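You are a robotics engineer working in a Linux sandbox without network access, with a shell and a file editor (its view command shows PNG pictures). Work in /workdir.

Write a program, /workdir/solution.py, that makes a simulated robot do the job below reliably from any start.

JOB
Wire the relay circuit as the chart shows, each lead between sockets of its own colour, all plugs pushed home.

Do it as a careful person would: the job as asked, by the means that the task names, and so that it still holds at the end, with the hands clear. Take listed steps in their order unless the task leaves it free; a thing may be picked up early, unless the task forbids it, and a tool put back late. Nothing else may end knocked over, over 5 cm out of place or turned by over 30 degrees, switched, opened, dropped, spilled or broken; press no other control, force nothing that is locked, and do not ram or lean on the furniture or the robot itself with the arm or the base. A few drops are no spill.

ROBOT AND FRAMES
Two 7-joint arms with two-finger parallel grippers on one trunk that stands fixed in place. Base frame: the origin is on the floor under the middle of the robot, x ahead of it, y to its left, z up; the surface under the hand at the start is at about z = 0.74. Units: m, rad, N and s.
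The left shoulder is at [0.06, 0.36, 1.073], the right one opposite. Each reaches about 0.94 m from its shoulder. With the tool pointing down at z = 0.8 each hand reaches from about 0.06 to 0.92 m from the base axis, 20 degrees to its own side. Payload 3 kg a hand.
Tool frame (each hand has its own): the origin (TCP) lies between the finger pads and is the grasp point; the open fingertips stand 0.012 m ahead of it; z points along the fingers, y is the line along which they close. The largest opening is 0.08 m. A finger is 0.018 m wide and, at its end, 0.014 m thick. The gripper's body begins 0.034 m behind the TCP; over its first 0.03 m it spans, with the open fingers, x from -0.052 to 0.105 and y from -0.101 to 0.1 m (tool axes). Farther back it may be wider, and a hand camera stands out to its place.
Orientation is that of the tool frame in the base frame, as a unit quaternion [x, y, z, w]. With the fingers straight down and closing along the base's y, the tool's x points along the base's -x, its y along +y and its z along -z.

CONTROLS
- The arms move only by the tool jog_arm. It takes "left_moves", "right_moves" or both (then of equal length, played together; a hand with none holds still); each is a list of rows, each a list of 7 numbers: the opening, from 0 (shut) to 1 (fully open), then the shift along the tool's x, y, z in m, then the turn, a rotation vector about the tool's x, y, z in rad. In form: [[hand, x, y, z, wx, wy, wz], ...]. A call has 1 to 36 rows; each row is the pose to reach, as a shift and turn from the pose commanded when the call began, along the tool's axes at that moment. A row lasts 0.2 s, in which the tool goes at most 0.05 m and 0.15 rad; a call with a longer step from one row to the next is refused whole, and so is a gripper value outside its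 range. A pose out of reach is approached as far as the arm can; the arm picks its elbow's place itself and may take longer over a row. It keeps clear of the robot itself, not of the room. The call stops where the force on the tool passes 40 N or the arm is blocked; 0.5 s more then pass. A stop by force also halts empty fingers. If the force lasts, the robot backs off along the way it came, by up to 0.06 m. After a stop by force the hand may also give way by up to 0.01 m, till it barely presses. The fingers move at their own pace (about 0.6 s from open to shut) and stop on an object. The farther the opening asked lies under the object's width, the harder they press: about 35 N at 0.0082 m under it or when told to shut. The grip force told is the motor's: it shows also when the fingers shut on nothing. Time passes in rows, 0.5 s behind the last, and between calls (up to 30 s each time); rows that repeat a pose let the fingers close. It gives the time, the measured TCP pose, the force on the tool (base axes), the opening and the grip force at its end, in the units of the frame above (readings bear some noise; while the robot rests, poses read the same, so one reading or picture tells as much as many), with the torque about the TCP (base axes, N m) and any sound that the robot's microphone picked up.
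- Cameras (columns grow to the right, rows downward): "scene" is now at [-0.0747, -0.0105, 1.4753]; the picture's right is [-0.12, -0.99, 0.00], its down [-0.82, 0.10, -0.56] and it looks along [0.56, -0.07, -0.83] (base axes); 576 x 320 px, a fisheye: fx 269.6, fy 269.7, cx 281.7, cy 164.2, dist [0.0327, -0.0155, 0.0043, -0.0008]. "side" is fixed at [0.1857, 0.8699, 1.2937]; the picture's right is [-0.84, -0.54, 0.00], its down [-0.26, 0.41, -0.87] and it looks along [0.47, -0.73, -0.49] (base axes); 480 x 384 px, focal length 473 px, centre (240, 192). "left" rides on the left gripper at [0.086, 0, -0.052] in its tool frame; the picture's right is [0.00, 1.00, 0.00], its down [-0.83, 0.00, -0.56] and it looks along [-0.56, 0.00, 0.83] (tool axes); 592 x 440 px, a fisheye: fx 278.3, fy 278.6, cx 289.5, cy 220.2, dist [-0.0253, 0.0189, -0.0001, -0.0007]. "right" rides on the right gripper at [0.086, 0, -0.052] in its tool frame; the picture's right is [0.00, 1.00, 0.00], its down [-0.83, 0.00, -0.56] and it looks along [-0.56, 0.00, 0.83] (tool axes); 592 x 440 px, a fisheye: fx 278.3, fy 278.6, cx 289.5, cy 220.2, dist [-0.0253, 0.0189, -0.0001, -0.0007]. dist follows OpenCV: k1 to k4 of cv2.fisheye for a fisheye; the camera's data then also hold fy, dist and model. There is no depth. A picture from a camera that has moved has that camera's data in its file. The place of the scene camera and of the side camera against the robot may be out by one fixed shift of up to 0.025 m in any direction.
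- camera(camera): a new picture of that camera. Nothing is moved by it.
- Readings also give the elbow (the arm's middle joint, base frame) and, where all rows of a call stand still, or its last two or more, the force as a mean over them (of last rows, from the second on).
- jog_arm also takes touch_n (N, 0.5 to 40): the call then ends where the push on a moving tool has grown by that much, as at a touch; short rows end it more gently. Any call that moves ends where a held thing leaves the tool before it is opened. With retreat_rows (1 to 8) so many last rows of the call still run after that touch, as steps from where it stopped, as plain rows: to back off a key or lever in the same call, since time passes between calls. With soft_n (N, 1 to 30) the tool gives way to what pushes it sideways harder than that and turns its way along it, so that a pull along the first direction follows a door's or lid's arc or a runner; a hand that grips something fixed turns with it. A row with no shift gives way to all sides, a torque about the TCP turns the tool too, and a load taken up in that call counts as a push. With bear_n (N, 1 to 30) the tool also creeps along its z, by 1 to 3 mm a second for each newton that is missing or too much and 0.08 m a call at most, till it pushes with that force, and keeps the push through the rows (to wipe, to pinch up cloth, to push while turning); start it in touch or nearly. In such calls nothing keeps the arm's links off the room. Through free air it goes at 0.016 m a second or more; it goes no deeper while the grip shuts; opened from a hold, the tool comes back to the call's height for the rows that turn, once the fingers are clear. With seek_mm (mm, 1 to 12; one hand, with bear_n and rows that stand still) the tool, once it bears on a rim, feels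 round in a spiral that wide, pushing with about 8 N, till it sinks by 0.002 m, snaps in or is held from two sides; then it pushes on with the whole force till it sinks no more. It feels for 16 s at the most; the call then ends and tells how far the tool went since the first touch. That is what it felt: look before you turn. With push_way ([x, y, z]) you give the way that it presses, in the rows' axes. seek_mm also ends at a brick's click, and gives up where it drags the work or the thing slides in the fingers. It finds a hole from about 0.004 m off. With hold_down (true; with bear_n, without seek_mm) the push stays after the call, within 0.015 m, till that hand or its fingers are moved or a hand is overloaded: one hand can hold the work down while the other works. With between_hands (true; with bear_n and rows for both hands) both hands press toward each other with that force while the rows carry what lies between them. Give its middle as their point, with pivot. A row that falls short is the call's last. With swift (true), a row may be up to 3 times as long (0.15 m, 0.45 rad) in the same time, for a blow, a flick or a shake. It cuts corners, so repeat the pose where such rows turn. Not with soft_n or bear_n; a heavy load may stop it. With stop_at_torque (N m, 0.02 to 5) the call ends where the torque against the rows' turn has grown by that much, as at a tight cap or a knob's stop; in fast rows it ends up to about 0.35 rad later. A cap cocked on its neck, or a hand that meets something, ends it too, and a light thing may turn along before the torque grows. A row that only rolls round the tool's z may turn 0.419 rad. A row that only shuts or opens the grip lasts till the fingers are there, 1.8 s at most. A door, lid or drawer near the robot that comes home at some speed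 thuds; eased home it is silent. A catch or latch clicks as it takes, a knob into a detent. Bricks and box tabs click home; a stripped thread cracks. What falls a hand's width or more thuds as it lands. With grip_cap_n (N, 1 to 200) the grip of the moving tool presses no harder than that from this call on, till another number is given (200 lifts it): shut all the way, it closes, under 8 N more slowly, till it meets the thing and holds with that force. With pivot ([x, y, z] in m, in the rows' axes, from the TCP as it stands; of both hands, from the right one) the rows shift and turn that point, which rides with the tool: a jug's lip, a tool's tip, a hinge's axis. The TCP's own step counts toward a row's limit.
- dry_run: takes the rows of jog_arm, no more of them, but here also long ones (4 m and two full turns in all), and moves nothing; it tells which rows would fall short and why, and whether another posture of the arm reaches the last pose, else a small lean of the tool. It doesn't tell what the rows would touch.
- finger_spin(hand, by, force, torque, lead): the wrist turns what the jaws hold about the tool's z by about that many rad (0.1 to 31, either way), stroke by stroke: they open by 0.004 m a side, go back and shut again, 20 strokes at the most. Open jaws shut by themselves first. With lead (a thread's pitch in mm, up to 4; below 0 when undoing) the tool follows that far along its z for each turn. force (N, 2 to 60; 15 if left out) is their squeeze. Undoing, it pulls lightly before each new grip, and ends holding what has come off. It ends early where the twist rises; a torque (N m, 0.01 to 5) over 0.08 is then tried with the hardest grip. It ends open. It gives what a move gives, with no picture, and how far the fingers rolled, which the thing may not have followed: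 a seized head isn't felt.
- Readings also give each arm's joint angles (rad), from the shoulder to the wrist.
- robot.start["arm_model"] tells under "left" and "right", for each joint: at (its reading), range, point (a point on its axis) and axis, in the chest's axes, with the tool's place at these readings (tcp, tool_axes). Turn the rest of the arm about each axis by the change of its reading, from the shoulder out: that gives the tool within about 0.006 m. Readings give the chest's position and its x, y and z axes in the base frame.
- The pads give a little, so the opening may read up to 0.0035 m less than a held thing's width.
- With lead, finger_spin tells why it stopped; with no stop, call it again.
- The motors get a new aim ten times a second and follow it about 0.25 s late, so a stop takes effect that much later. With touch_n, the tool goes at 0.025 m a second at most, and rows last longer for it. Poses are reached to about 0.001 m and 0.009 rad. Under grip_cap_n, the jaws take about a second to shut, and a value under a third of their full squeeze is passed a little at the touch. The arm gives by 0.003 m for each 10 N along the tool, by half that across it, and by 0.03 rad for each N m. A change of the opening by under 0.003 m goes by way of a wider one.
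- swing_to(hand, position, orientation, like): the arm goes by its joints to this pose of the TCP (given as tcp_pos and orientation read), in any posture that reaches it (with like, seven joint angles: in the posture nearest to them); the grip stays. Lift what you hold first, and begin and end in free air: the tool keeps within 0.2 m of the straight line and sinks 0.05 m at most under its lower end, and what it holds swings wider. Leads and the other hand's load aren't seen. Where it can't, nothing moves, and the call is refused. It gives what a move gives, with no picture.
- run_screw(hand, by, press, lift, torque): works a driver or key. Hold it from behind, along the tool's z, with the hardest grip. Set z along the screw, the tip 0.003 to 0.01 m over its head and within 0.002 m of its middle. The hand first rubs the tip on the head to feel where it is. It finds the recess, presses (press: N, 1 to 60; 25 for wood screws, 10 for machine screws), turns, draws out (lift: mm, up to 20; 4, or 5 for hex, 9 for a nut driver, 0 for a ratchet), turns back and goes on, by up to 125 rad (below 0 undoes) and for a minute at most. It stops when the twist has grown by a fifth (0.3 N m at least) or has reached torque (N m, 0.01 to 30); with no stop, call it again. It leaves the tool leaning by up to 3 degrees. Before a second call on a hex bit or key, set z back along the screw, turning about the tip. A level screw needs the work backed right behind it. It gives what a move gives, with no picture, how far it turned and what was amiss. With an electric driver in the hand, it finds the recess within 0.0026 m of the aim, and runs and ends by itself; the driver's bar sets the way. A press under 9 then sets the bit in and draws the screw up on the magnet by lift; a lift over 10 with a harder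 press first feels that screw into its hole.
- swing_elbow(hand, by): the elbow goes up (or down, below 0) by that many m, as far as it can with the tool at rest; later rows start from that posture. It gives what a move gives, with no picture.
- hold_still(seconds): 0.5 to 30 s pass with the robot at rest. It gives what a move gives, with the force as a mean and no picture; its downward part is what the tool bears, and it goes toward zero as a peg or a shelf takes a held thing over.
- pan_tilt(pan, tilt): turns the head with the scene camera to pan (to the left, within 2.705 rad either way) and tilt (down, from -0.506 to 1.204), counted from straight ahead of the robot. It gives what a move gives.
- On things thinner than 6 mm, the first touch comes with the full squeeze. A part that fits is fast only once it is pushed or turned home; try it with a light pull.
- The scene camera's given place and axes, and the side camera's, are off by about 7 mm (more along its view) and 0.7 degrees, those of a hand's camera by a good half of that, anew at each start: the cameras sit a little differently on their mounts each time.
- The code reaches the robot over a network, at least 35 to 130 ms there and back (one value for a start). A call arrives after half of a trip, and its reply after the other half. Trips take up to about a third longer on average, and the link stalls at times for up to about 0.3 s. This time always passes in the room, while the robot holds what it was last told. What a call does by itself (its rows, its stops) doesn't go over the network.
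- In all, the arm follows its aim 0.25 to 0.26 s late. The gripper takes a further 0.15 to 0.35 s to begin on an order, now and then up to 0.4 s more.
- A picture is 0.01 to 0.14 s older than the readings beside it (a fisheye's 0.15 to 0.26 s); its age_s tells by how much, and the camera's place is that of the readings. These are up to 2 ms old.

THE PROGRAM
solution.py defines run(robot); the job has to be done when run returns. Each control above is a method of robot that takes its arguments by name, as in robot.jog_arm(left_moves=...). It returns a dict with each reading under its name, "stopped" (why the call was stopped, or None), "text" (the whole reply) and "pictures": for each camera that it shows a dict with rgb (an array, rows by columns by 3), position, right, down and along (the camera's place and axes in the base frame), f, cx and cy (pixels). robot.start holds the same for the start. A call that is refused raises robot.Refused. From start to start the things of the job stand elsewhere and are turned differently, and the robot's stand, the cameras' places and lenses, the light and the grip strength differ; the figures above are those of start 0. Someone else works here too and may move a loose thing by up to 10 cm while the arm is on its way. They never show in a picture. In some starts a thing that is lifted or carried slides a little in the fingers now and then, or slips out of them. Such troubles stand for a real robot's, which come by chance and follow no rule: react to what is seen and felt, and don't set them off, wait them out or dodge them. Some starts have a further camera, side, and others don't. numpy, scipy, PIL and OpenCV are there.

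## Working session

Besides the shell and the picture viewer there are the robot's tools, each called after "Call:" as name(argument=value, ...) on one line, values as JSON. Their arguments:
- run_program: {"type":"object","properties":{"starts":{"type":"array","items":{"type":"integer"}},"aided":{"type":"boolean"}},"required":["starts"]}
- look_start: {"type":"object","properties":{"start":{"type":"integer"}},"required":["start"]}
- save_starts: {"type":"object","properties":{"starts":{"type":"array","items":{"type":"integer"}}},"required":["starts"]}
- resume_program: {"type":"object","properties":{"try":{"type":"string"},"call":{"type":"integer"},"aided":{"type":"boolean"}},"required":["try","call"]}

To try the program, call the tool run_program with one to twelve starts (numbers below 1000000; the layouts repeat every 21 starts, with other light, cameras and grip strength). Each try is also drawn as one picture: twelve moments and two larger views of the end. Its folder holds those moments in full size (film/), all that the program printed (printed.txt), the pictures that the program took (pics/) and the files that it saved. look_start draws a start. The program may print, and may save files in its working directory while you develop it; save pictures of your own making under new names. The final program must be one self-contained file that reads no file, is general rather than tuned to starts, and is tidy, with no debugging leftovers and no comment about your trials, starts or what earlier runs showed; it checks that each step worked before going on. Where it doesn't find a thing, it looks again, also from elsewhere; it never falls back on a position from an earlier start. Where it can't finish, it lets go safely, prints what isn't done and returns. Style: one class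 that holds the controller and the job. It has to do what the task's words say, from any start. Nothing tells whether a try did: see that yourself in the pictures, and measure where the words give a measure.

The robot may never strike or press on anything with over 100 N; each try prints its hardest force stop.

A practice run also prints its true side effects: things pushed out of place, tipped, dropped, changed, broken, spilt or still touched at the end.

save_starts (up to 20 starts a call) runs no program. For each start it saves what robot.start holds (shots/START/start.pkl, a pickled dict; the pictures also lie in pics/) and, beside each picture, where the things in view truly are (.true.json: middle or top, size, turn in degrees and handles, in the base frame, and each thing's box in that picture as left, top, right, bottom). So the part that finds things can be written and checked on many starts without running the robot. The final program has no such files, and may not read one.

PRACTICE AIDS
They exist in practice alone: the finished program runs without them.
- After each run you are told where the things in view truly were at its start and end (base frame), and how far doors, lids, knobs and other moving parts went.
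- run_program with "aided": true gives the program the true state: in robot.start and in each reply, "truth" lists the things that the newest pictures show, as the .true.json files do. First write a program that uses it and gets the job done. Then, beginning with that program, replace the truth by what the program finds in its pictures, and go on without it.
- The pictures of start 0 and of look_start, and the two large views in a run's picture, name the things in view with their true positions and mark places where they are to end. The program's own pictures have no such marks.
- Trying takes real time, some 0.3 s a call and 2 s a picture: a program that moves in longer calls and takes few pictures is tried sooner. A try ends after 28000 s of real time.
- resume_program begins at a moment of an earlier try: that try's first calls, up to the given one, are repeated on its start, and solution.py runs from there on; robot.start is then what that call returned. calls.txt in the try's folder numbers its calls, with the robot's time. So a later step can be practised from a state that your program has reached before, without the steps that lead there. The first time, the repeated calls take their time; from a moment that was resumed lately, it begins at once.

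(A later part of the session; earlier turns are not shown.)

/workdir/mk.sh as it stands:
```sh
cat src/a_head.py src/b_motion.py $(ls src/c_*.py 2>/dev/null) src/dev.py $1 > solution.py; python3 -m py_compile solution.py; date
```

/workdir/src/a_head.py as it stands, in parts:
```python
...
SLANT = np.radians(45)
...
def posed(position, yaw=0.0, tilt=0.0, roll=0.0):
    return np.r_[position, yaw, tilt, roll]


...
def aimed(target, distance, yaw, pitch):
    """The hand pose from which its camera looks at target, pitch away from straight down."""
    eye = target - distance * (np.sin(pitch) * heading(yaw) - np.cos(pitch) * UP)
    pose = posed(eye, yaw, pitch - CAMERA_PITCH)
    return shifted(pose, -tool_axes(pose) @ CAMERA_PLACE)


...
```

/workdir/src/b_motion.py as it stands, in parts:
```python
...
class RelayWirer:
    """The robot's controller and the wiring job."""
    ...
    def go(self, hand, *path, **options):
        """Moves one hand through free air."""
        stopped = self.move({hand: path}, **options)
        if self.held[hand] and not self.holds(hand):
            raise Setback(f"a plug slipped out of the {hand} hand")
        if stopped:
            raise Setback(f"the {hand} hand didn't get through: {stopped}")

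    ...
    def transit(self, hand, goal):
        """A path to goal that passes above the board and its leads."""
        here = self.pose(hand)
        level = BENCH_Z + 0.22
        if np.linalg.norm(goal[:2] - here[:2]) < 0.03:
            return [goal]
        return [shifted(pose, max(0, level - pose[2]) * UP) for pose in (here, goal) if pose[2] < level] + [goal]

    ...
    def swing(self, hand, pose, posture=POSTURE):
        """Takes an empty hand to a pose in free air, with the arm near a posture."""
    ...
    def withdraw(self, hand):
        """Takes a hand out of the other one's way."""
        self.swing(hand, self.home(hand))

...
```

Call:
run_program(starts=[6,9,10,11])

```text
start 6: the program ran to its end; ended at 292 s after 101 calls; force stops 0; side effects: none; picture: runs/014_start6/film.png
truly, at the start (base frame, m): red lead middle [0.812, 0.314, 0.743]; red plug middle [0.701, 0.369, 0.746], turned 72.0 degrees; red plug middle [0.69, 0.333, 0.746], turned 72.0 degrees; yellow lead middle [0.619, 0.284, 0.743]; yellow plug middle [0.497, 0.259, 0.746], turned 112.0 degrees; yellow plug middle [0.511, 0.224, 0.746], turned 112.0 degrees; blue lead middle [0.584, 0.153, 0.743]; blue plug middle [0.526, 0.114, 0.746], turned 59.0 degrees; blue plug middle [0.507, 0.081, 0.746], turned 59.0 degrees; red lead middle [0.783, -0.332, 0.743]; red plug middle [0.68, -0.309, 0.746], turned 80.0 degrees; red plug middle [0.674, -0.346, 0.746], turned 80.0 degrees; yellow lead middle [0.664, -0.388, 0.743]; yellow plug middle [0.548, -0.346, 0.746], turned 79.0 degrees; yellow plug middle [0.54, -0.383, 0.746], turned 79.0 degrees; blue lead middle [0.791, -0.488, 0.743]
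truly, at the end (base frame, m): red lead middle [0.812, 0.314, 0.743]; red plug middle [0.701, 0.369, 0.746], turned 72.0 degrees; red plug middle [0.69, 0.333, 0.746], turned 72.0 degrees; yellow lead middle [0.619, 0.284, 0.743]; yellow plug middle [0.497, 0.259, 0.746], turned 112.0 degrees; yellow plug middle [0.511, 0.224, 0.746], turned 112.0 degrees; blue lead middle [0.584, 0.153, 0.743]; blue plug middle [0.526, 0.114, 0.746], turned 59.0 degrees; blue plug middle [0.507, 0.081, 0.746], turned 59.0 degrees; red lead middle [0.783, -0.332, 0.743]; red plug middle [0.68, -0.309, 0.746], turned 80.0 degrees; red plug middle [0.674, -0.346, 0.746], turned 80.0 degrees; yellow lead middle [0.664, -0.388, 0.743]; yellow plug middle [0.548, -0.346, 0.746], turned 79.0 degrees; yellow plug middle [0.54, -0.383, 0.746], turned 79.0 degrees; blue lead middle [0.791, -0.488, 0.743]

start 9: the program ran to its end; ended at 283 s after 97 calls; force stops 0; side effects: none; picture: runs/014_start9/film.png
truly, at the start (base frame, m): red lead middle [0.767, 0.438, 0.743]; red plug middle [0.655, 0.385, 0.746], turned 124.0 degrees; red plug middle [0.676, 0.354, 0.746], turned 124.0 degrees; yellow lead middle [0.615, 0.247, 0.743]; yellow plug middle [0.493, 0.223, 0.746], turned 110.0 degrees; yellow plug middle [0.506, 0.187, 0.746], turned 110.0 degrees; blue lead middle [0.608, 0.038, 0.806]; blue plug middle [0.518, 0.081, 0.746], turned 91.0 degrees; blue plug middle [0.519, 0.043, 0.746], turned 91.0 degrees; red lead middle [0.634, -0.31, 0.743]; red plug middle [0.521, -0.257, 0.746], turned 78.0 degrees; red plug middle [0.513, -0.294, 0.746], turned 78.0 degrees; yellow lead middle [0.806, -0.405, 0.743]; yellow plug middle [0.68, -0.401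, 0.746], turned 111.0 degrees; yellow plug middle [0.693, -0.436, 0.746], turned 111.0 degrees; blue lead middle [0.677, -0.544, 0.743]
truly, at the end (base frame, m): red lead middle [0.767, 0.438, 0.743]; red plug middle [0.655, 0.385, 0.746], turned 124.0 degrees; red plug middle [0.676, 0.354, 0.746], turned 124.0 degrees; yellow lead middle [0.615, 0.247, 0.743]; yellow plug middle [0.493, 0.223, 0.746], turned 110.0 degrees; yellow plug middle [0.506, 0.187, 0.746], turned 110.0 degrees; blue lead middle [0.608, 0.038, 0.806]; blue plug middle [0.518, 0.081, 0.746], turned 91.0 degrees; blue plug middle [0.519, 0.043, 0.746], turned 91.0 degrees; red lead middle [0.634, -0.31, 0.743]; red plug middle [0.521, -0.257, 0.746], turned 78.0 degrees; red plug middle [0.513, -0.294, 0.746], turned 78.0 degrees; yellow lead middle [0.806, -0.405, 0.743]; yellow plug middle [0.68, -0.401, 0.746], turned 111.0 degrees; yellow plug middle [0.693, -0.436, 0.746], turned 111.0 degrees; blue lead middle [0.677, -0.544, 0.743]

start 10: the program ran to its end; ended at 286 s after 99 calls; force stops 0; side effects: none; picture: runs/014_start10/film.png
truly, at the start (base frame, m): red lead middle [0.805, 0.397, 0.743]; red plug middle [0.695, 0.339, 0.746], turned 127.0 degrees; red plug middle [0.718, 0.309, 0.746], turned 127.0 degrees; yellow lead middle [0.635, 0.193, 0.743]; yellow plug middle [0.518, 0.236, 0.746], turned 79.0 degrees; yellow plug middle [0.511, 0.198, 0.746], turned 79.0 degrees; blue lead middle [0.74, 0.159, 0.743]; blue plug middle [0.631, 0.197, 0.746], turned 63.0 degrees; blue plug middle [0.614, 0.163, 0.746], turned 63.0 degrees; red lead middle [0.544, -0.14, 0.756]; red plug middle [0.45, -0.203, 0.746], turned 117.0 degrees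; red plug middle [0.468, -0.236, 0.746], turned 118.0 degrees; yellow lead middle [0.766, -0.418, 0.743]; yellow plug middle [0.644, -0.393, 0.746], turned 87.0 degrees; yellow plug middle [0.642, -0.431, 0.746], turned 87.0 degrees; blue lead middle [0.686, -0.325, 0.743]
truly, at the end (base frame, m): red lead middle [0.805, 0.397, 0.743]; red plug middle [0.695, 0.339, 0.746], turned 127.0 degrees; red plug middle [0.718, 0.309, 0.746], turned 127.0 degrees; yellow lead middle [0.635, 0.193, 0.743]; yellow plug middle [0.518, 0.236, 0.746], turned 79.0 degrees; yellow plug middle [0.511, 0.198, 0.746], turned 79.0 degrees; blue lead middle [0.74, 0.159, 0.743]; blue plug middle [0.631, 0.197, 0.746], turned 63.0 degrees; blue plug middle [0.614, 0.163, 0.746], turned 63.0 degrees; red lead middle [0.544, -0.14, 0.756]; red plug middle [0.45, -0.203, 0.746], turned 117.0 degrees; red plug middle [0.468, -0.236, 0.746], turned 118.0 degrees; yellow lead middle [0.766, -0.418, 0.743]; yellow plug middle [0.644, -0.393, 0.746], turned 87.0 degrees; yellow plug middle [0.642, -0.431, 0.746], turned 87.0 degrees; blue lead middle [0.686, -0.325, 0.743]

start 11: the program ran to its end; ended at 287 s after 102 calls; force stops 0; side effects: none; picture: runs/014_start11/film.png
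truly, at the start (base frame, m): red lead middle [0.619, 0.292, 0.743]; red plug middle [0.502, 0.33, 0.746], turned 77.0 degrees; red plug middle [0.494, 0.293, 0.746], turned 77.0 degrees; yellow lead middle [0.738, 0.232, 0.743]; yellow plug middle [0.618, 0.264, 0.746], turned 84.0 degrees; yellow plug middle [0.614, 0.226, 0.746], turned 84.0 degrees; blue lead middle [0.605, 0.137, 0.743]; blue plug middle [0.486, 0.122, 0.746], turned 96.0 degrees; blue plug middle [0.49, 0.084, 0.746], turned 96.0 degrees; red lead middle [0.593, -0.299, 0.743]; red plug middle [0.509, -0.209, 0.746], turned 51.0 degrees; red plug middle [0.485, -0.238, 0.746], turned 51.0 degrees; yellow lead middle [0.783, -0.385, 0.747]; yellow plug middle [0.715, -0.368, 0.747], turned 107.0 degrees; yellow plug middle [0.725, -0.405, 0.746], turned 105.0 degrees; blue lead middle [0.672, -0.378, 0.744]
truly, at the end (base frame, m): red lead middle [0.619, 0.292, 0.743]; red plug middle [0.502, 0.33, 0.746], turned 77.0 degrees; red plug middle [0.494, 0.293, 0.746], turned 77.0 degrees; yellow lead middle [0.738, 0.232, 0.743]; yellow plug middle [0.618, 0.264, 0.746], turned 84.0 degrees; yellow plug middle [0.614, 0.226, 0.746], turned 84.0 degrees; blue lead middle [0.605, 0.137, 0.743]; blue plug middle [0.486, 0.122, 0.746], turned 96.0 degrees; blue plug middle [0.49, 0.084, 0.746], turned 96.0 degrees; red lead middle [0.593, -0.299, 0.743]; red plug middle [0.509, -0.209, 0.746], turned 51.0 degrees; red plug middle [0.485, -0.238, 0.746], turned 51.0 degrees; yellow lead middle [0.783, -0.385, 0.747]; yellow plug middle [0.715, -0.368, 0.747], turned 107.0 degrees; yellow plug middle [0.725, -0.405, 0.746], turned 105.0 degrees; blue lead middle [0.672, -0.378, 0.744]
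```

```bash
cd /workdir; cat runs/014_start*/log.txt | sed 's/ q\[/[/g'
```

```text
x0.41 y-0.19 yaw0.0 ys-0.17 entry-0.17 -0.31[0.2, 0.5, 0.1, 0.2, 1.2] | -0.07[2.0, 1.0, -1.3, 2.1, 0.3] | -0.05[1.7, 1.2, -1.2, 2.2, 0.4]
x0.41 y-0.19 yaw0.0 ys-0.17 entry-0.04 -0.31[0.1, 0.5, 0.2, 0.2, 1.2] | -0.06[2.1, 1.1, -1.3, 2.1, 0.4] | -0.04[1.8, 1.3, -1.2, 2.2, 0.5]
x0.47 y-0.17 yaw-0.4 ys-0.12 entry-0.12 -0.35[-0.1, 0.5, 0.3, 0.3, 1.2] | -0.15[1.8, 0.6, -1.2, -0.0, -0.3] | -0.13[1.4, 0.7, -0.9, -0.1, -0.4]
x0.47 y-0.17 yaw-0.4 ys-0.12 entry-0.04 -0.35[-0.0, 0.5, 0.3, 0.3, 1.2] | -0.15[1.8, 0.6, -1.2, 0.0, -0.3] | -0.13[1.4, 0.7, -0.9, -0.0, -0.4]
x0.42 y-0.19 yaw0.7 ys-0.12 entry-0.12 -0.28[0.3, 0.5, 0.3, -0.2, 1.3] | -0.15[1.8, 0.6, -1.2, -0.1, -0.3] | -0.13[1.4, 0.7, -0.9, -0.1, -0.4]
x0.42 y-0.19 yaw0.7 ys-0.12 entry-0.04 -0.30[0.1, 0.5, 0.4, -0.3, 1.3] | -0.15[1.8, 0.6, -1.2, -0.1, -0.3] | -0.13[1.4, 0.7, -0.9, -0.1, -0.4]
x0.45 y-0.15 yaw0.4 ys-0.17 entry-0.17 -0.28[0.2, 0.6, 0.3, -0.1, 1.4] | -0.08[2.0, 0.9, -1.3, 2.2, 0.2] | -0.06[1.7, 1.1, -1.2, 2.2, 0.3]
x0.45 y-0.15 yaw0.4 ys-0.17 entry-0.04 -0.28[0.2, 0.6, 0.3, -0.1, 1.4] | -0.07[2.0, 1.1, -1.3, 2.1, 0.4] | -0.04[1.8, 1.2, -1.2, 2.2, 0.4]
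x0.47 y-0.04 yaw0.5 ys-0.17 entry-0.17 -0.24[0.4, 0.8, 0.3, -0.1, 1.6] | -0.08[2.0, 0.9, -1.3, 2.2, 0.2] | -0.05[1.7, 1.1, -1.2, 2.2, 0.3]
x0.47 y-0.04 yaw0.5 ys-0.17 entry-0.04 -0.24[0.4, 0.8, 0.3, -0.1, 1.5] | -0.07[2.0, 1.0, -1.3, 2.1, 0.4] | -0.05[1.7, 1.2, -1.2, 2.2, 0.4]
x0.44 y-0.21 yaw0.1 ys-0.22 entry-0.22 -0.32[0.1, 0.5, 0.2, 0.1, 1.3] | -0.07[2.0, 1.0, -1.4, 2.2, 0.4] | -0.05[1.7, 1.2, -1.2, 2.3, 0.5]
x0.44 y-0.21 yaw0.1 ys-0.22 entry-0.04 -0.32[0.1, 0.5, 0.2, 0.1, 1.3] | -0.06[2.0, 1.1, -1.4, 2.2, 0.5] | -0.04[1.7, 1.3, -1.3, 2.3, 0.5]
x0.39 y-0.04 yaw0.2 ys-0.12 entry-0.12 -0.27[0.2, 0.6, 0.5, 0.1, 1.3] | -0.14[1.8, 0.6, -1.3, -0.1, -0.3] | -0.13[1.4, 0.8, -1.0, -0.2, -0.4]
x0.39 y-0.04 yaw0.2 ys-0.12 entry-0.04 -0.27[0.2, 0.6, 0.4, 0.1, 1.3] | -0.15[1.8, 0.6, -1.2, -0.1, -0.3] | -0.13[1.4, 0.7, -0.9, -0.1, -0.4]
x0.44 y-0.05 yaw0.1 ys-0.12 entry-0.12 -0.28[0.2, 0.7, 0.4, 0.1, 1.3] | -0.15[1.8, 0.6, -1.2, -0.0, -0.3] | -0.13[1.4, 0.7, -0.9, -0.1, -0.4]
x0.44 y-0.05 yaw0.1 ys-0.12 entry-0.04 -0.28[0.2, 0.7, 0.5, 0.1, 1.3] | -0.16[1.7, 0.6, -1.2, 0.1, -0.3] | -0.13[1.3, 0.7, -0.9, -0.0, -0.4]
x0.37 y-0.28 yaw0.0 ys-0.17 entry-0.17 -0.34[0.1, 0.3, 0.1, 0.1, 1.2] | -0.45[-1.1, 0.4, 1.4, -2.1, 0.6] | -0.51[-0.9, 0.8, 1.2, -2.2, 0.8]
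x0.37 y-0.28 yaw0.0 ys-0.17 entry-0.04 -0.34[0.1, 0.3, 0.1, 0.1, 1.2] | -0.47[-1.1, 0.5, 1.4, -2.1, 0.7] | -0.51[-0.9, 0.8, 1.2, -2.2, 0.8]
x0.44 y-0.03 yaw0.4 ys-0.17 entry-0.17 -0.24[0.4, 0.7, 0.3, -0.0, 1.5] | -0.09[2.0, 0.9, -1.3, 2.2, 0.2] | -0.05[1.7, 1.1, -1.2, 2.2, 0.3]
x0.44 y-0.03 yaw0.4 ys-0.17 entry-0.04 -0.24[0.3, 0.7, 0.3, -0.0, 1.5] | -0.08[2.0, 1.0, -1.3, 2.1, 0.3] | -0.05[1.7, 1.2, -1.2, 2.2, 0.4]
x0.40 y-0.19 yaw-0.1 ys-0.22 entry-0.22 -0.32[0.1, 0.4, 0.2, 0.2, 1.2] | -0.08[2.0, 1.0, -1.4, 2.2, 0.4] | -0.05[1.7, 1.2, -1.2, 2.3, 0.5]
x0.40 y-0.19 yaw-0.1 ys-0.22 entry-0.04 -0.32[0.1, 0.4, 0.2, 0.2, 1.2] | -0.07[2.0, 1.1, -1.4, 2.2, 0.5] | -0.04[1.7, 1.2, -1.2, 2.3, 0.5]
x0.45 y0.01 yaw-0.4 ys-0.12 entry-0.12 -0.26[0.3, 0.7, 0.3, 0.5, 1.2] | -0.15[1.8, 0.6, -1.3, -0.1, -0.3] | -0.13[1.4, 0.8, -1.0, -0.2, -0.4]
x0.45 y0.01 yaw-0.4 ys-0.12 entry-0.04 -0.28[0.2, 0.7, 0.4, 0.4, 1.2] | -0.15[1.8, 0.6, -1.2, 0.1, -0.3] | -0.13[1.3, 0.7, -0.9, -0.0, -0.4]
x0.42 y0.05 yaw-0.3 ys-0.12 entry-0.12 -0.26[0.2, 0.7, 0.5, 0.3, 1.1] | -0.16[1.8, 0.6, -1.2, 0.0, -0.3] | -0.13[1.4, 0.7, -0.9, -0.1, -0.4]
x0.42 y0.05 yaw-0.3 ys-0.12 entry-0.04 -0.25[0.3, 0.7, 0.4, 0.4, 1.2] | -0.11[1.8, 0.8, -1.5, -0.9, -0.4] | -0.10[1.5, 0.9, -1.2, -0.7, -0.4]
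x0.40 y-0.06 yaw-0.1 ys-0.22 entry-0.22 -0.28[0.2, 0.5, 0.3, 0.3, 1.2] | -0.07[2.0, 1.0, -1.4, 2.2, 0.4] | -0.05[1.7, 1.2, -1.2, 2.3, 0.5]
x0.40 y-0.06 yaw-0.1 ys-0.22 entry-0.04 -0.28[0.2, 0.5, 0.3, 0.3, 1.2] | -0.06[2.0, 1.1, -1.4, 2.2, 0.5] | -0.04[1.7, 1.3, -1.3, 2.3, 0.5]
x0.44 y-0.25 yaw0.6 ys-0.22 entry-0.22 -0.32[0.1, 0.5, 0.2, -0.2, 1.3] | -0.10[1.9, 0.9, -1.4, 2.3, 0.3] | -0.07[1.6, 1.1, -1.2, 2.3, 0.4]
x0.44 y-0.25 yaw0.6 ys-0.22 entry-0.04 -0.31[0.1, 0.5, 0.2, -0.2, 1.3] | -0.06[2.0, 1.1, -1.4, 2.2, 0.5] | -0.04[1.7, 1.2, -1.2, 2.3, 0.5]
x0.37 y-0.02 yaw0.1 ys-0.17 entry-0.17 -0.26[0.3, 0.6, 0.4, 0.3, 1.2] | -0.08[2.0, 1.0, -1.3, 2.1, 0.3] | -0.05[1.7, 1.2, -1.2, 2.2, 0.4]
x0.37 y-0.02 yaw0.1 ys-0.17 entry-0.04 -0.26[0.3, 0.6, 0.4, 0.3, 1.2] | -0.07[2.0, 1.0, -1.3, 2.1, 0.4] | -0.05[1.8, 1.2, -1.2, 2.2, 0.4]
x0.39 y-0.09 yaw-0.5 ys-0.12 entry-0.12 -0.32[0.0, 0.4, 0.4, 0.6, 1.0] | -0.15[1.8, 0.6, -1.1, 0.2, -0.3] | -0.14[1.3, 0.7, -0.8, 0.1, -0.4]
x0.39 y-0.09 yaw-0.5 ys-0.12 entry-0.04 -0.32[0.1, 0.4, 0.4, 0.6, 1.0] | -0.15[1.8, 0.6, -1.2, -0.1, -0.3] | -0.13[1.4, 0.7, -0.9, -0.1, -0.4]
x0.46 y-0.24 yaw-0.1 ys-0.22 entry-0.22 -0.34[0.0, 0.5, 0.2, 0.1, 1.3] | -0.08[2.0, 0.9, -1.4, 2.2, 0.4] | -0.06[1.7, 1.1, -1.2, 2.3, 0.4]
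x0.46 y-0.24 yaw-0.1 ys-0.22 entry-0.04 -0.34[0.0, 0.5, 0.2, 0.1, 1.3] | -0.07[2.0, 1.1, -1.4, 2.2, 0.5] | -0.05[1.7, 1.2, -1.2, 2.3, 0.5]
x0.43 y-0.33 yaw0.5 ys-0.22 entry-0.22 -0.33[0.1, 0.4, 0.0, -0.3, 1.2] | -0.09[2.0, 0.9, -1.4, 2.2, 0.4] | -0.06[1.7, 1.1, -1.2, 2.3, 0.4]
x0.43 y-0.33 yaw0.5 ys-0.22 entry-0.04 -0.34[0.0, 0.4, 0.1, -0.3, 1.2] | -0.55[-1.3, 0.7, 1.5, -2.2, 0.8] | -0.55[-1.1, 0.9, 1.2, -2.3, 0.8]
x0.46 y-0.27 yaw0.6 ys-0.17 entry-0.17 -0.32[0.1, 0.5, 0.2, -0.3, 1.3] | -0.08[2.0, 0.9, -1.3, 2.2, 0.3] | -0.05[1.7, 1.1, -1.2, 2.2, 0.3]
x0.46 y-0.27 yaw0.6 ys-0.17 entry-0.04 -0.31[0.1, 0.5, 0.2, -0.3, 1.3] | -0.07[2.0, 1.1, -1.3, 2.1, 0.4] | -0.04[1.8, 1.2, -1.2, 2.2, 0.4]
x0.35 y-0.23 yaw0.4 ys-0.22 entry-0.22 -0.31[0.2, 0.3, 0.3, -0.1, 1.2] | -0.47[-1.3, 0.4, 1.5, -2.2, 0.5] | -0.55[-1.0, 0.9, 1.2, -2.3, 0.8]
x0.35 y-0.23 yaw0.4 ys-0.22 entry-0.04 -0.31[0.2, 0.3, 0.3, -0.1, 1.2] | -0.07[2.0, 1.0, -1.4, 2.2, 0.4] | -0.05[1.7, 1.2, -1.2, 2.3, 0.5]
x0.36 y-0.05 yaw-0.5 ys-0.17 entry-0.17 -0.28[0.3, 0.4, 0.3, 0.7, 1.0] | -0.09[2.0, 0.9, -1.3, 2.1, 0.3] | -0.05[1.7, 1.1, -1.2, 2.2, 0.4]
x0.36 y-0.05 yaw-0.5 ys-0.17 entry-0.04 -0.28[0.3, 0.4, 0.3, 0.7, 1.0] | -0.08[2.0, 1.0, -1.3, 2.1, 0.3] | -0.04[1.7, 1.2, -1.2, 2.2, 0.4]
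x0.37 y0.02 yaw0.1 ys-0.17 entry-0.17 -0.24[0.4, 0.6, 0.4, 0.2, 1.3] | -0.07[2.0, 1.1, -1.3, 2.1, 0.4] | -0.04[1.8, 1.2, -1.2, 2.2, 0.4]
x0.37 y0.02 yaw0.1 ys-0.17 entry-0.04 -0.24[0.4, 0.6, 0.4, 0.2, 1.3] | -0.07[2.0, 1.1, -1.3, 2.1, 0.4] | -0.04[1.8, 1.3, -1.2, 2.2, 0.5]
x0.45 y-0.10 yaw-0.4 ys-0.12 entry-0.12 -0.32[0.0, 0.6, 0.4, 0.4, 1.1] | -0.14[1.8, 0.6, -1.2, -0.1, -0.3] | -0.13[1.4, 0.7, -0.9, -0.2, -0.4]
x0.45 y-0.10 yaw-0.4 ys-0.12 entry-0.04 -0.31[0.2, 0.5, 0.2, 0.5, 1.1] | -0.15[1.8, 0.6, -1.2, -0.0, -0.3] | -0.13[1.4, 0.7, -0.9, -0.1, -0.4]
x0.38 y-0.15 yaw0.5 ys-0.12 entry-0.12 -0.28[0.2, 0.5, 0.3, -0.1, 1.3] | -0.08[2.0, 1.0, -1.2, 2.0, 0.2] | -0.05[1.7, 1.1, -1.1, 2.1, 0.3]
x0.38 y-0.15 yaw0.5 ys-0.12 entry-0.04 -0.30[0.1, 0.5, 0.4, -0.1, 1.3] | -0.43[-0.9, 0.5, 1.3, -2.0, 0.7] | -0.44[-0.6, 0.7, 1.1, -2.1, 0.8]
x0.38 y-0.11 yaw0.2 ys-0.12 entry-0.12 -0.30[0.1, 0.5, 0.4, 0.1, 1.2] | -0.09[2.0, 0.9, -1.2, 2.0, 0.2] | -0.05[1.7, 1.1, -1.1, 2.1, 0.3]
x0.38 y-0.11 yaw0.2 ys-0.12 entry-0.04 -0.30[0.1, 0.5, 0.4, 0.1, 1.3] | -0.15[1.8, 0.6, -1.2, -0.0, -0.3] | -0.13[1.4, 0.7, -0.9, -0.1, -0.4]
x0.41 y-0.11 yaw0.4 ys-0.12 entry-0.12 -0.29[0.1, 0.6, 0.4, -0.1, 1.4] | -0.16[1.8, 0.6, -1.2, 0.1, -0.3] | -0.14[1.3, 0.7, -0.9, 0.0, -0.4]
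x0.41 y-0.11 yaw0.4 ys-0.12 entry-0.04 -0.29[0.2, 0.6, 0.4, -0.1, 1.3] | -0.15[1.8, 0.6, -1.2, -0.1, -0.3] | -0.13[1.4, 0.7, -0.9, -0.1, -0.4]
x0.39 y0.07 yaw0.2 ys-0.12 entry-0.12 -0.23[0.3, 0.8, 0.5, 0.1, 1.4] | -0.16[1.8, 0.6, -1.1, 0.1, -0.3] | -0.14[1.3, 0.7, -0.8, 0.0, -0.4]
x0.39 y0.07 yaw0.2 ys-0.12 entry-0.04 -0.21[0.4, 0.8, 0.4, 0.2, 1.4] | -0.16[1.8, 0.6, -1.2, 0.1, -0.3] | -0.14[1.3, 0.7, -0.9, 0.0, -0.4]
x0.38 y-0.07 yaw-0.6 ys-0.22 entry-0.22 -0.30[0.2, 0.4, 0.3, 0.7, 1.0] | -0.08[2.0, 1.0, -1.4, 2.2, 0.4] | -0.06[1.7, 1.1, -1.2, 2.3, 0.5]
x0.38 y-0.07 yaw-0.6 ys-0.22 entry-0.04 -0.30[0.2, 0.4, 0.3, 0.7, 1.0] | -0.07[2.0, 1.0, -1.4, 2.2, 0.4] | -0.05[1.7, 1.2, -1.2, 2.3, 0.5]
x0.38 y0.01 yaw-0.6 ys-0.12 entry-0.12 -0.29[0.2, 0.5, 0.5, 0.6, 0.9] | -0.15[1.8, 0.6, -1.2, -0.0, -0.3] | -0.13[1.4, 0.7, -0.9, -0.1, -0.4]
x0.38 y0.01 yaw-0.6 ys-0.12 entry-0.04 -0.29[0.2, 0.5, 0.5, 0.6, 0.9] | -0.15[1.8, 0.6, -1.2, -0.0, -0.3] | -0.13[1.4, 0.7, -0.9, -0.1, -0.4]
x0.42 y-0.04 yaw-0.4 ys-0.22 entry-0.22 -0.28[0.2, 0.6, 0.3, 0.5, 1.1] | -0.07[2.0, 1.0, -1.4, 2.2, 0.4] | -0.05[1.7, 1.2, -1.2, 2.3, 0.5]
x0.42 y-0.04 yaw-0.4 ys-0.22 entry-0.04 -0.29[0.2, 0.5, 0.3, 0.5, 1.1] | -0.06[2.0, 1.1, -1.4, 2.2, 0.5] | -0.04[1.7, 1.2, -1.3, 2.3, 0.5]
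x0.41 y-0.18 yaw-0.5 ys-0.17 entry-0.17 -0.33[0.1, 0.4, 0.2, 0.5, 1.1] | -0.08[2.0, 0.9, -1.3, 2.1, 0.3] | -0.05[1.7, 1.1, -1.2, 2.2, 0.4]
x0.41 y-0.18 yaw-0.5 ys-0.17 entry-0.04 -0.33[0.1, 0.4, 0.2, 0.5, 1.1] | -0.07[2.0, 1.0, -1.3, 2.1, 0.3] | -0.05[1.7, 1.2, -1.2, 2.2, 0.4]
x0.41 y-0.10 yaw-0.3 ys-0.12 entry-0.12 -0.32[0.1, 0.5, 0.4, 0.3, 1.1] | -0.15[1.8, 0.6, -1.2, -0.0, -0.3] | -0.13[1.4, 0.7, -0.9, -0.1, -0.4]
x0.41 y-0.10 yaw-0.3 ys-0.12 entry-0.04 -0.32[0.1, 0.5, 0.4, 0.3, 1.1] | -0.15[1.8, 0.6, -1.2, 0.1, -0.3] | -0.13[1.3, 0.7, -0.9, -0.0, -0.4]
x0.39 y-0.09 yaw-0.3 ys-0.17 entry-0.17 -0.30[0.2, 0.5, 0.3, 0.5, 1.1] | -0.07[2.0, 1.0, -1.3, 2.1, 0.3] | -0.05[1.7, 1.2, -1.2, 2.2, 0.4]
x0.39 y-0.09 yaw-0.3 ys-0.17 entry-0.04 -0.29[0.2, 0.5, 0.3, 0.4, 1.1] | -0.07[2.0, 1.1, -1.3, 2.1, 0.4] | -0.04[1.8, 1.2, -1.2, 2.2, 0.4]
x0.37 y-0.13 yaw-0.1 ys-0.17 entry-0.17 -0.30[0.2, 0.4, 0.3, 0.3, 1.1] | -0.06[2.1, 1.1, -1.4, 2.1, 0.4] | -0.04[1.8, 1.3, -1.2, 2.2, 0.5]
x0.37 y-0.13 yaw-0.1 ys-0.17 entry-0.04 -0.30[0.2, 0.4, 0.3, 0.3, 1.2] | -0.07[2.0, 1.0, -1.3, 2.1, 0.3] | -0.04[1.7, 1.2, -1.2, 2.2, 0.4]
x0.37 y-0.06 yaw0.3 ys-0.22 entry-0.22 -0.26[0.3, 0.6, 0.4, 0.1, 1.3] | -0.09[1.9, 0.9, -1.3, 2.3, 0.3] | -0.06[1.6, 1.1, -1.2, 2.3, 0.4]
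x0.37 y-0.06 yaw0.3 ys-0.22 entry-0.04 -0.26[0.3, 0.6, 0.4, 0.1, 1.3] | -0.08[2.0, 1.0, -1.4, 2.2, 0.4] | -0.05[1.7, 1.2, -1.2, 2.3, 0.5]
```

```bash
cd /workdir && cat > e9.py <<'EOF'
def run(robot):
    w=RelayWirer(robot); w.board=np.array([0.646,-0.08,0.74])
    rng=np.random.default_rng(int(abs(robot.start['left_tcp_pos'][0])*1e4))
    log=open('log.txt','w')
    w.withdraw('left'); h='right'
    def q(): return '%.2f %s'%(w.readings['right_elbow'][1],np.round(w.readings['right_joint angles'],1)[[0,4,5]].tolist())
    for k in range(11):
        x,y,yaw,ys=rng.uniform(0.32,0.40),rng.uniform(-0.33,-0.12),rng.uniform(-0.7,0.7),rng.choice([-0.12,-0.17,-0.22])
        out=[]
        for t in (-SLANT/2,0.0):
            try:
                w.swing(h,aimed(np.array([0.506,ys+0.05,0.74]),0.36,0,np.radians(24)))
                w.go(h,*w.transit(h,posed([x,y,0.815],yaw,-SLANT)))
                st=posed([0.536,ys,0.92],0,SLANT); en=posed([0.536,ys,0.92],0,t)
                w.go(h,posed([x,y,0.86],yaw,-SLANT/2),en,st,step=0.03)
                w.go(h,posed([0.61,ys,0.87],0,SLANT),step=0.03)
                a=q()
                w.go(h,posed([0.55,ys,0.98],0,SLANT),step=0.03)
                out.append(a)
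            except Exception as e: out.append('ERR '+str(e)[:100])
        print('x%.2f y%.2f yaw%.1f ys%.2f'%(x,y,yaw,ys),*out,file=log,flush=True,sep=' | ')
    w.withdraw(h)
EOF
sh mk.sh e9.py
```

```text
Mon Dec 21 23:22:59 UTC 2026
```

Call:
run_program(starts=[6,10])

```text
start 6: the program ran to its end; ended at 377 s after 126 calls; force stops 0; side effects: none; picture: runs/015_start6/film.png
truly, at the start (base frame, m): red lead middle [0.812, 0.314, 0.743]; red plug middle [0.701, 0.369, 0.746], turned 72.0 degrees; red plug middle [0.69, 0.333, 0.746], turned 72.0 degrees; yellow lead middle [0.619, 0.284, 0.743]; yellow plug middle [0.497, 0.259, 0.746], turned 112.0 degrees; yellow plug middle [0.511, 0.224, 0.746], turned 112.0 degrees; blue lead middle [0.584, 0.153, 0.743]; blue plug middle [0.526, 0.114, 0.746], turned 59.0 degrees; blue plug middle [0.507, 0.081, 0.746], turned 59.0 degrees; red lead middle [0.783, -0.332, 0.743]; red plug middle [0.68, -0.309, 0.746], turned 80.0 degrees; red plug middle [0.674, -0.346, 0.746], turned 80.0 degrees; yellow lead middle [0.664, -0.388, 0.743]; yellow plug middle [0.548, -0.346, 0.746], turned 79.0 degrees; yellow plug middle [0.54, -0.383, 0.746], turned 79.0 degrees; blue lead middle [0.791, -0.488, 0.743]
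truly, at the end (base frame, m): red lead middle [0.812, 0.314, 0.743]; red plug middle [0.701, 0.369, 0.746], turned 72.0 degrees; red plug middle [0.69, 0.333, 0.746], turned 72.0 degrees; yellow lead middle [0.619, 0.284, 0.743]; yellow plug middle [0.497, 0.259, 0.746], turned 112.0 degrees; yellow plug middle [0.511, 0.224, 0.746], turned 112.0 degrees; blue lead middle [0.584, 0.153, 0.743]; blue plug middle [0.526, 0.114, 0.746], turned 59.0 degrees; blue plug middle [0.507, 0.081, 0.746], turned 59.0 degrees; red lead middle [0.783, -0.332, 0.743]; red plug middle [0.68, -0.309, 0.746], turned 80.0 degrees; red plug middle [0.674, -0.346, 0.746], turned 80.0 degrees; yellow lead middle [0.664, -0.388, 0.743]; yellow plug middle [0.548, -0.346, 0.746], turned 79.0 degrees; yellow plug middle [0.54, -0.383, 0.746], turned 79.0 degrees; blue lead middle [0.791, -0.488, 0.743]

start 10: the program ran to its end; ended at 372 s after 125 calls; force stops 0; side effects: none; picture: runs/015_start10/film.png
truly, at the start (base frame, m): red lead middle [0.805, 0.397, 0.743]; red plug middle [0.695, 0.339, 0.746], turned 127.0 degrees; red plug middle [0.718, 0.309, 0.746], turned 127.0 degrees; yellow lead middle [0.635, 0.193, 0.743]; yellow plug middle [0.518, 0.236, 0.746], turned 79.0 degrees; yellow plug middle [0.511, 0.198, 0.746], turned 79.0 degrees; blue lead middle [0.74, 0.159, 0.743]; blue plug middle [0.631, 0.197, 0.746], turned 63.0 degrees; blue plug middle [0.614, 0.163, 0.746], turned 63.0 degrees; red lead middle [0.544, -0.14, 0.756]; red plug middle [0.45, -0.203, 0.746], turned 117.0 degrees; red plug middle [0.468, -0.236, 0.746], turned 118.0 degrees; yellow lead middle [0.766, -0.418, 0.743]; yellow plug middle [0.644, -0.393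, 0.746], turned 87.0 degrees; yellow plug middle [0.642, -0.431, 0.746], turned 87.0 degrees; blue lead middle [0.686, -0.325, 0.743]
truly, at the end (base frame, m): red lead middle [0.805, 0.397, 0.743]; red plug middle [0.695, 0.339, 0.746], turned 127.0 degrees; red plug middle [0.718, 0.309, 0.746], turned 127.0 degrees; yellow lead middle [0.635, 0.193, 0.743]; yellow plug middle [0.518, 0.236, 0.746], turned 79.0 degrees; yellow plug middle [0.511, 0.198, 0.746], turned 79.0 degrees; blue lead middle [0.74, 0.159, 0.743]; blue plug middle [0.631, 0.197, 0.746], turned 63.0 degrees; blue plug middle [0.614, 0.163, 0.746], turned 63.0 degrees; red lead middle [0.544, -0.14, 0.756]; red plug middle [0.45, -0.203, 0.746], turned 117.0 degrees; red plug middle [0.468, -0.236, 0.746], turned 118.0 degrees; yellow lead middle [0.766, -0.418, 0.743]; yellow plug middle [0.644, -0.393, 0.746], turned 87.0 degrees; yellow plug middle [0.642, -0.431, 0.746], turned 87.0 degrees; blue lead middle [0.686, -0.325, 0.743]
```

```bash
cd /workdir; cat runs/015_start*/log.txt
```

```text
x0.36 y-0.26 yaw0.0 ys-0.17 | -0.05 [1.7, 2.2, 0.4] | -0.05 [1.7, 2.2, 0.3]
x0.40 y-0.28 yaw-0.4 ys-0.12 | -0.13 [1.4, -0.1, -0.4] | -0.13 [1.4, -0.2, -0.4]
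x0.37 y-0.29 yaw0.7 ys-0.12 | -0.13 [1.4, -0.0, -0.4] | -0.12 [1.4, -0.2, -0.4]
x0.39 y-0.24 yaw0.4 ys-0.17 | -0.05 [1.7, 2.2, 0.4] | -0.05 [1.7, 2.2, 0.4]
x0.40 y-0.17 yaw0.5 ys-0.17 | -0.06 [1.7, 2.2, 0.3] | -0.05 [1.7, 2.2, 0.4]
x0.38 y-0.24 yaw0.1 ys-0.22 | -0.06 [1.7, 2.3, 0.4] | -0.05 [1.7, 2.3, 0.5]
x0.35 y-0.20 yaw0.2 ys-0.12 | -0.13 [1.4, -0.0, -0.4] | -0.13 [1.4, -0.1, -0.4]
x0.38 y-0.20 yaw0.1 ys-0.12 | -0.14 [1.3, -0.0, -0.4] | -0.12 [1.4, -0.2, -0.4]
x0.33 y-0.32 yaw0.0 ys-0.17 | -0.05 [1.7, 2.2, 0.4] | -0.05 [1.7, 2.2, 0.4]
x0.35 y-0.16 yaw-0.4 ys-0.17 | -0.05 [1.7, 2.2, 0.4] | -0.06 [1.7, 2.2, 0.3]
x0.38 y-0.25 yaw0.2 ys-0.17 | -0.06 [1.7, 2.2, 0.3] | -0.06 [1.7, 2.2, 0.3]
x0.37 y-0.32 yaw0.5 ys-0.22 | -0.06 [1.6, 2.3, 0.4] | -0.06 [1.7, 2.3, 0.4]
x0.39 y-0.31 yaw0.6 ys-0.17 | -0.06 [1.7, 2.2, 0.3] | -0.06 [1.7, 2.2, 0.3]
x0.32 y-0.25 yaw0.4 ys-0.22 | -0.07 [1.6, 2.3, 0.4] | -0.07 [1.6, 2.3, 0.4]
x0.32 y-0.17 yaw-0.5 ys-0.17 | -0.06 [1.7, 2.2, 0.4] | -0.05 [1.7, 2.2, 0.4]
x0.33 y-0.13 yaw0.1 ys-0.17 | -0.05 [1.7, 2.2, 0.4] | -0.05 [1.7, 2.2, 0.4]
x0.39 y-0.24 yaw-0.4 ys-0.12 | -0.13 [1.4, -0.1, -0.4] | -0.13 [1.4, -0.0, -0.4]
x0.34 y-0.27 yaw0.5 ys-0.12 | -0.13 [1.3, 0.0, -0.4] | -0.13 [1.4, -0.1, -0.4]
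x0.34 y-0.24 yaw0.2 ys-0.12 | -0.12 [1.4, -0.2, -0.4] | -0.13 [1.4, -0.1, -0.4]
x0.36 y-0.25 yaw0.4 ys-0.12 | -0.13 [1.4, -0.2, -0.4] | -0.13 [1.4, -0.1, -0.4]
x0.32 y-0.14 yaw0.4 ys-0.12 | -0.13 [1.4, -0.0, -0.4] | -0.13 [1.4, -0.1, -0.4]
x0.40 y-0.24 yaw0.5 ys-0.22 | -0.06 [1.7, 2.3, 0.4] | -0.06 [1.7, 2.3, 0.4]
```

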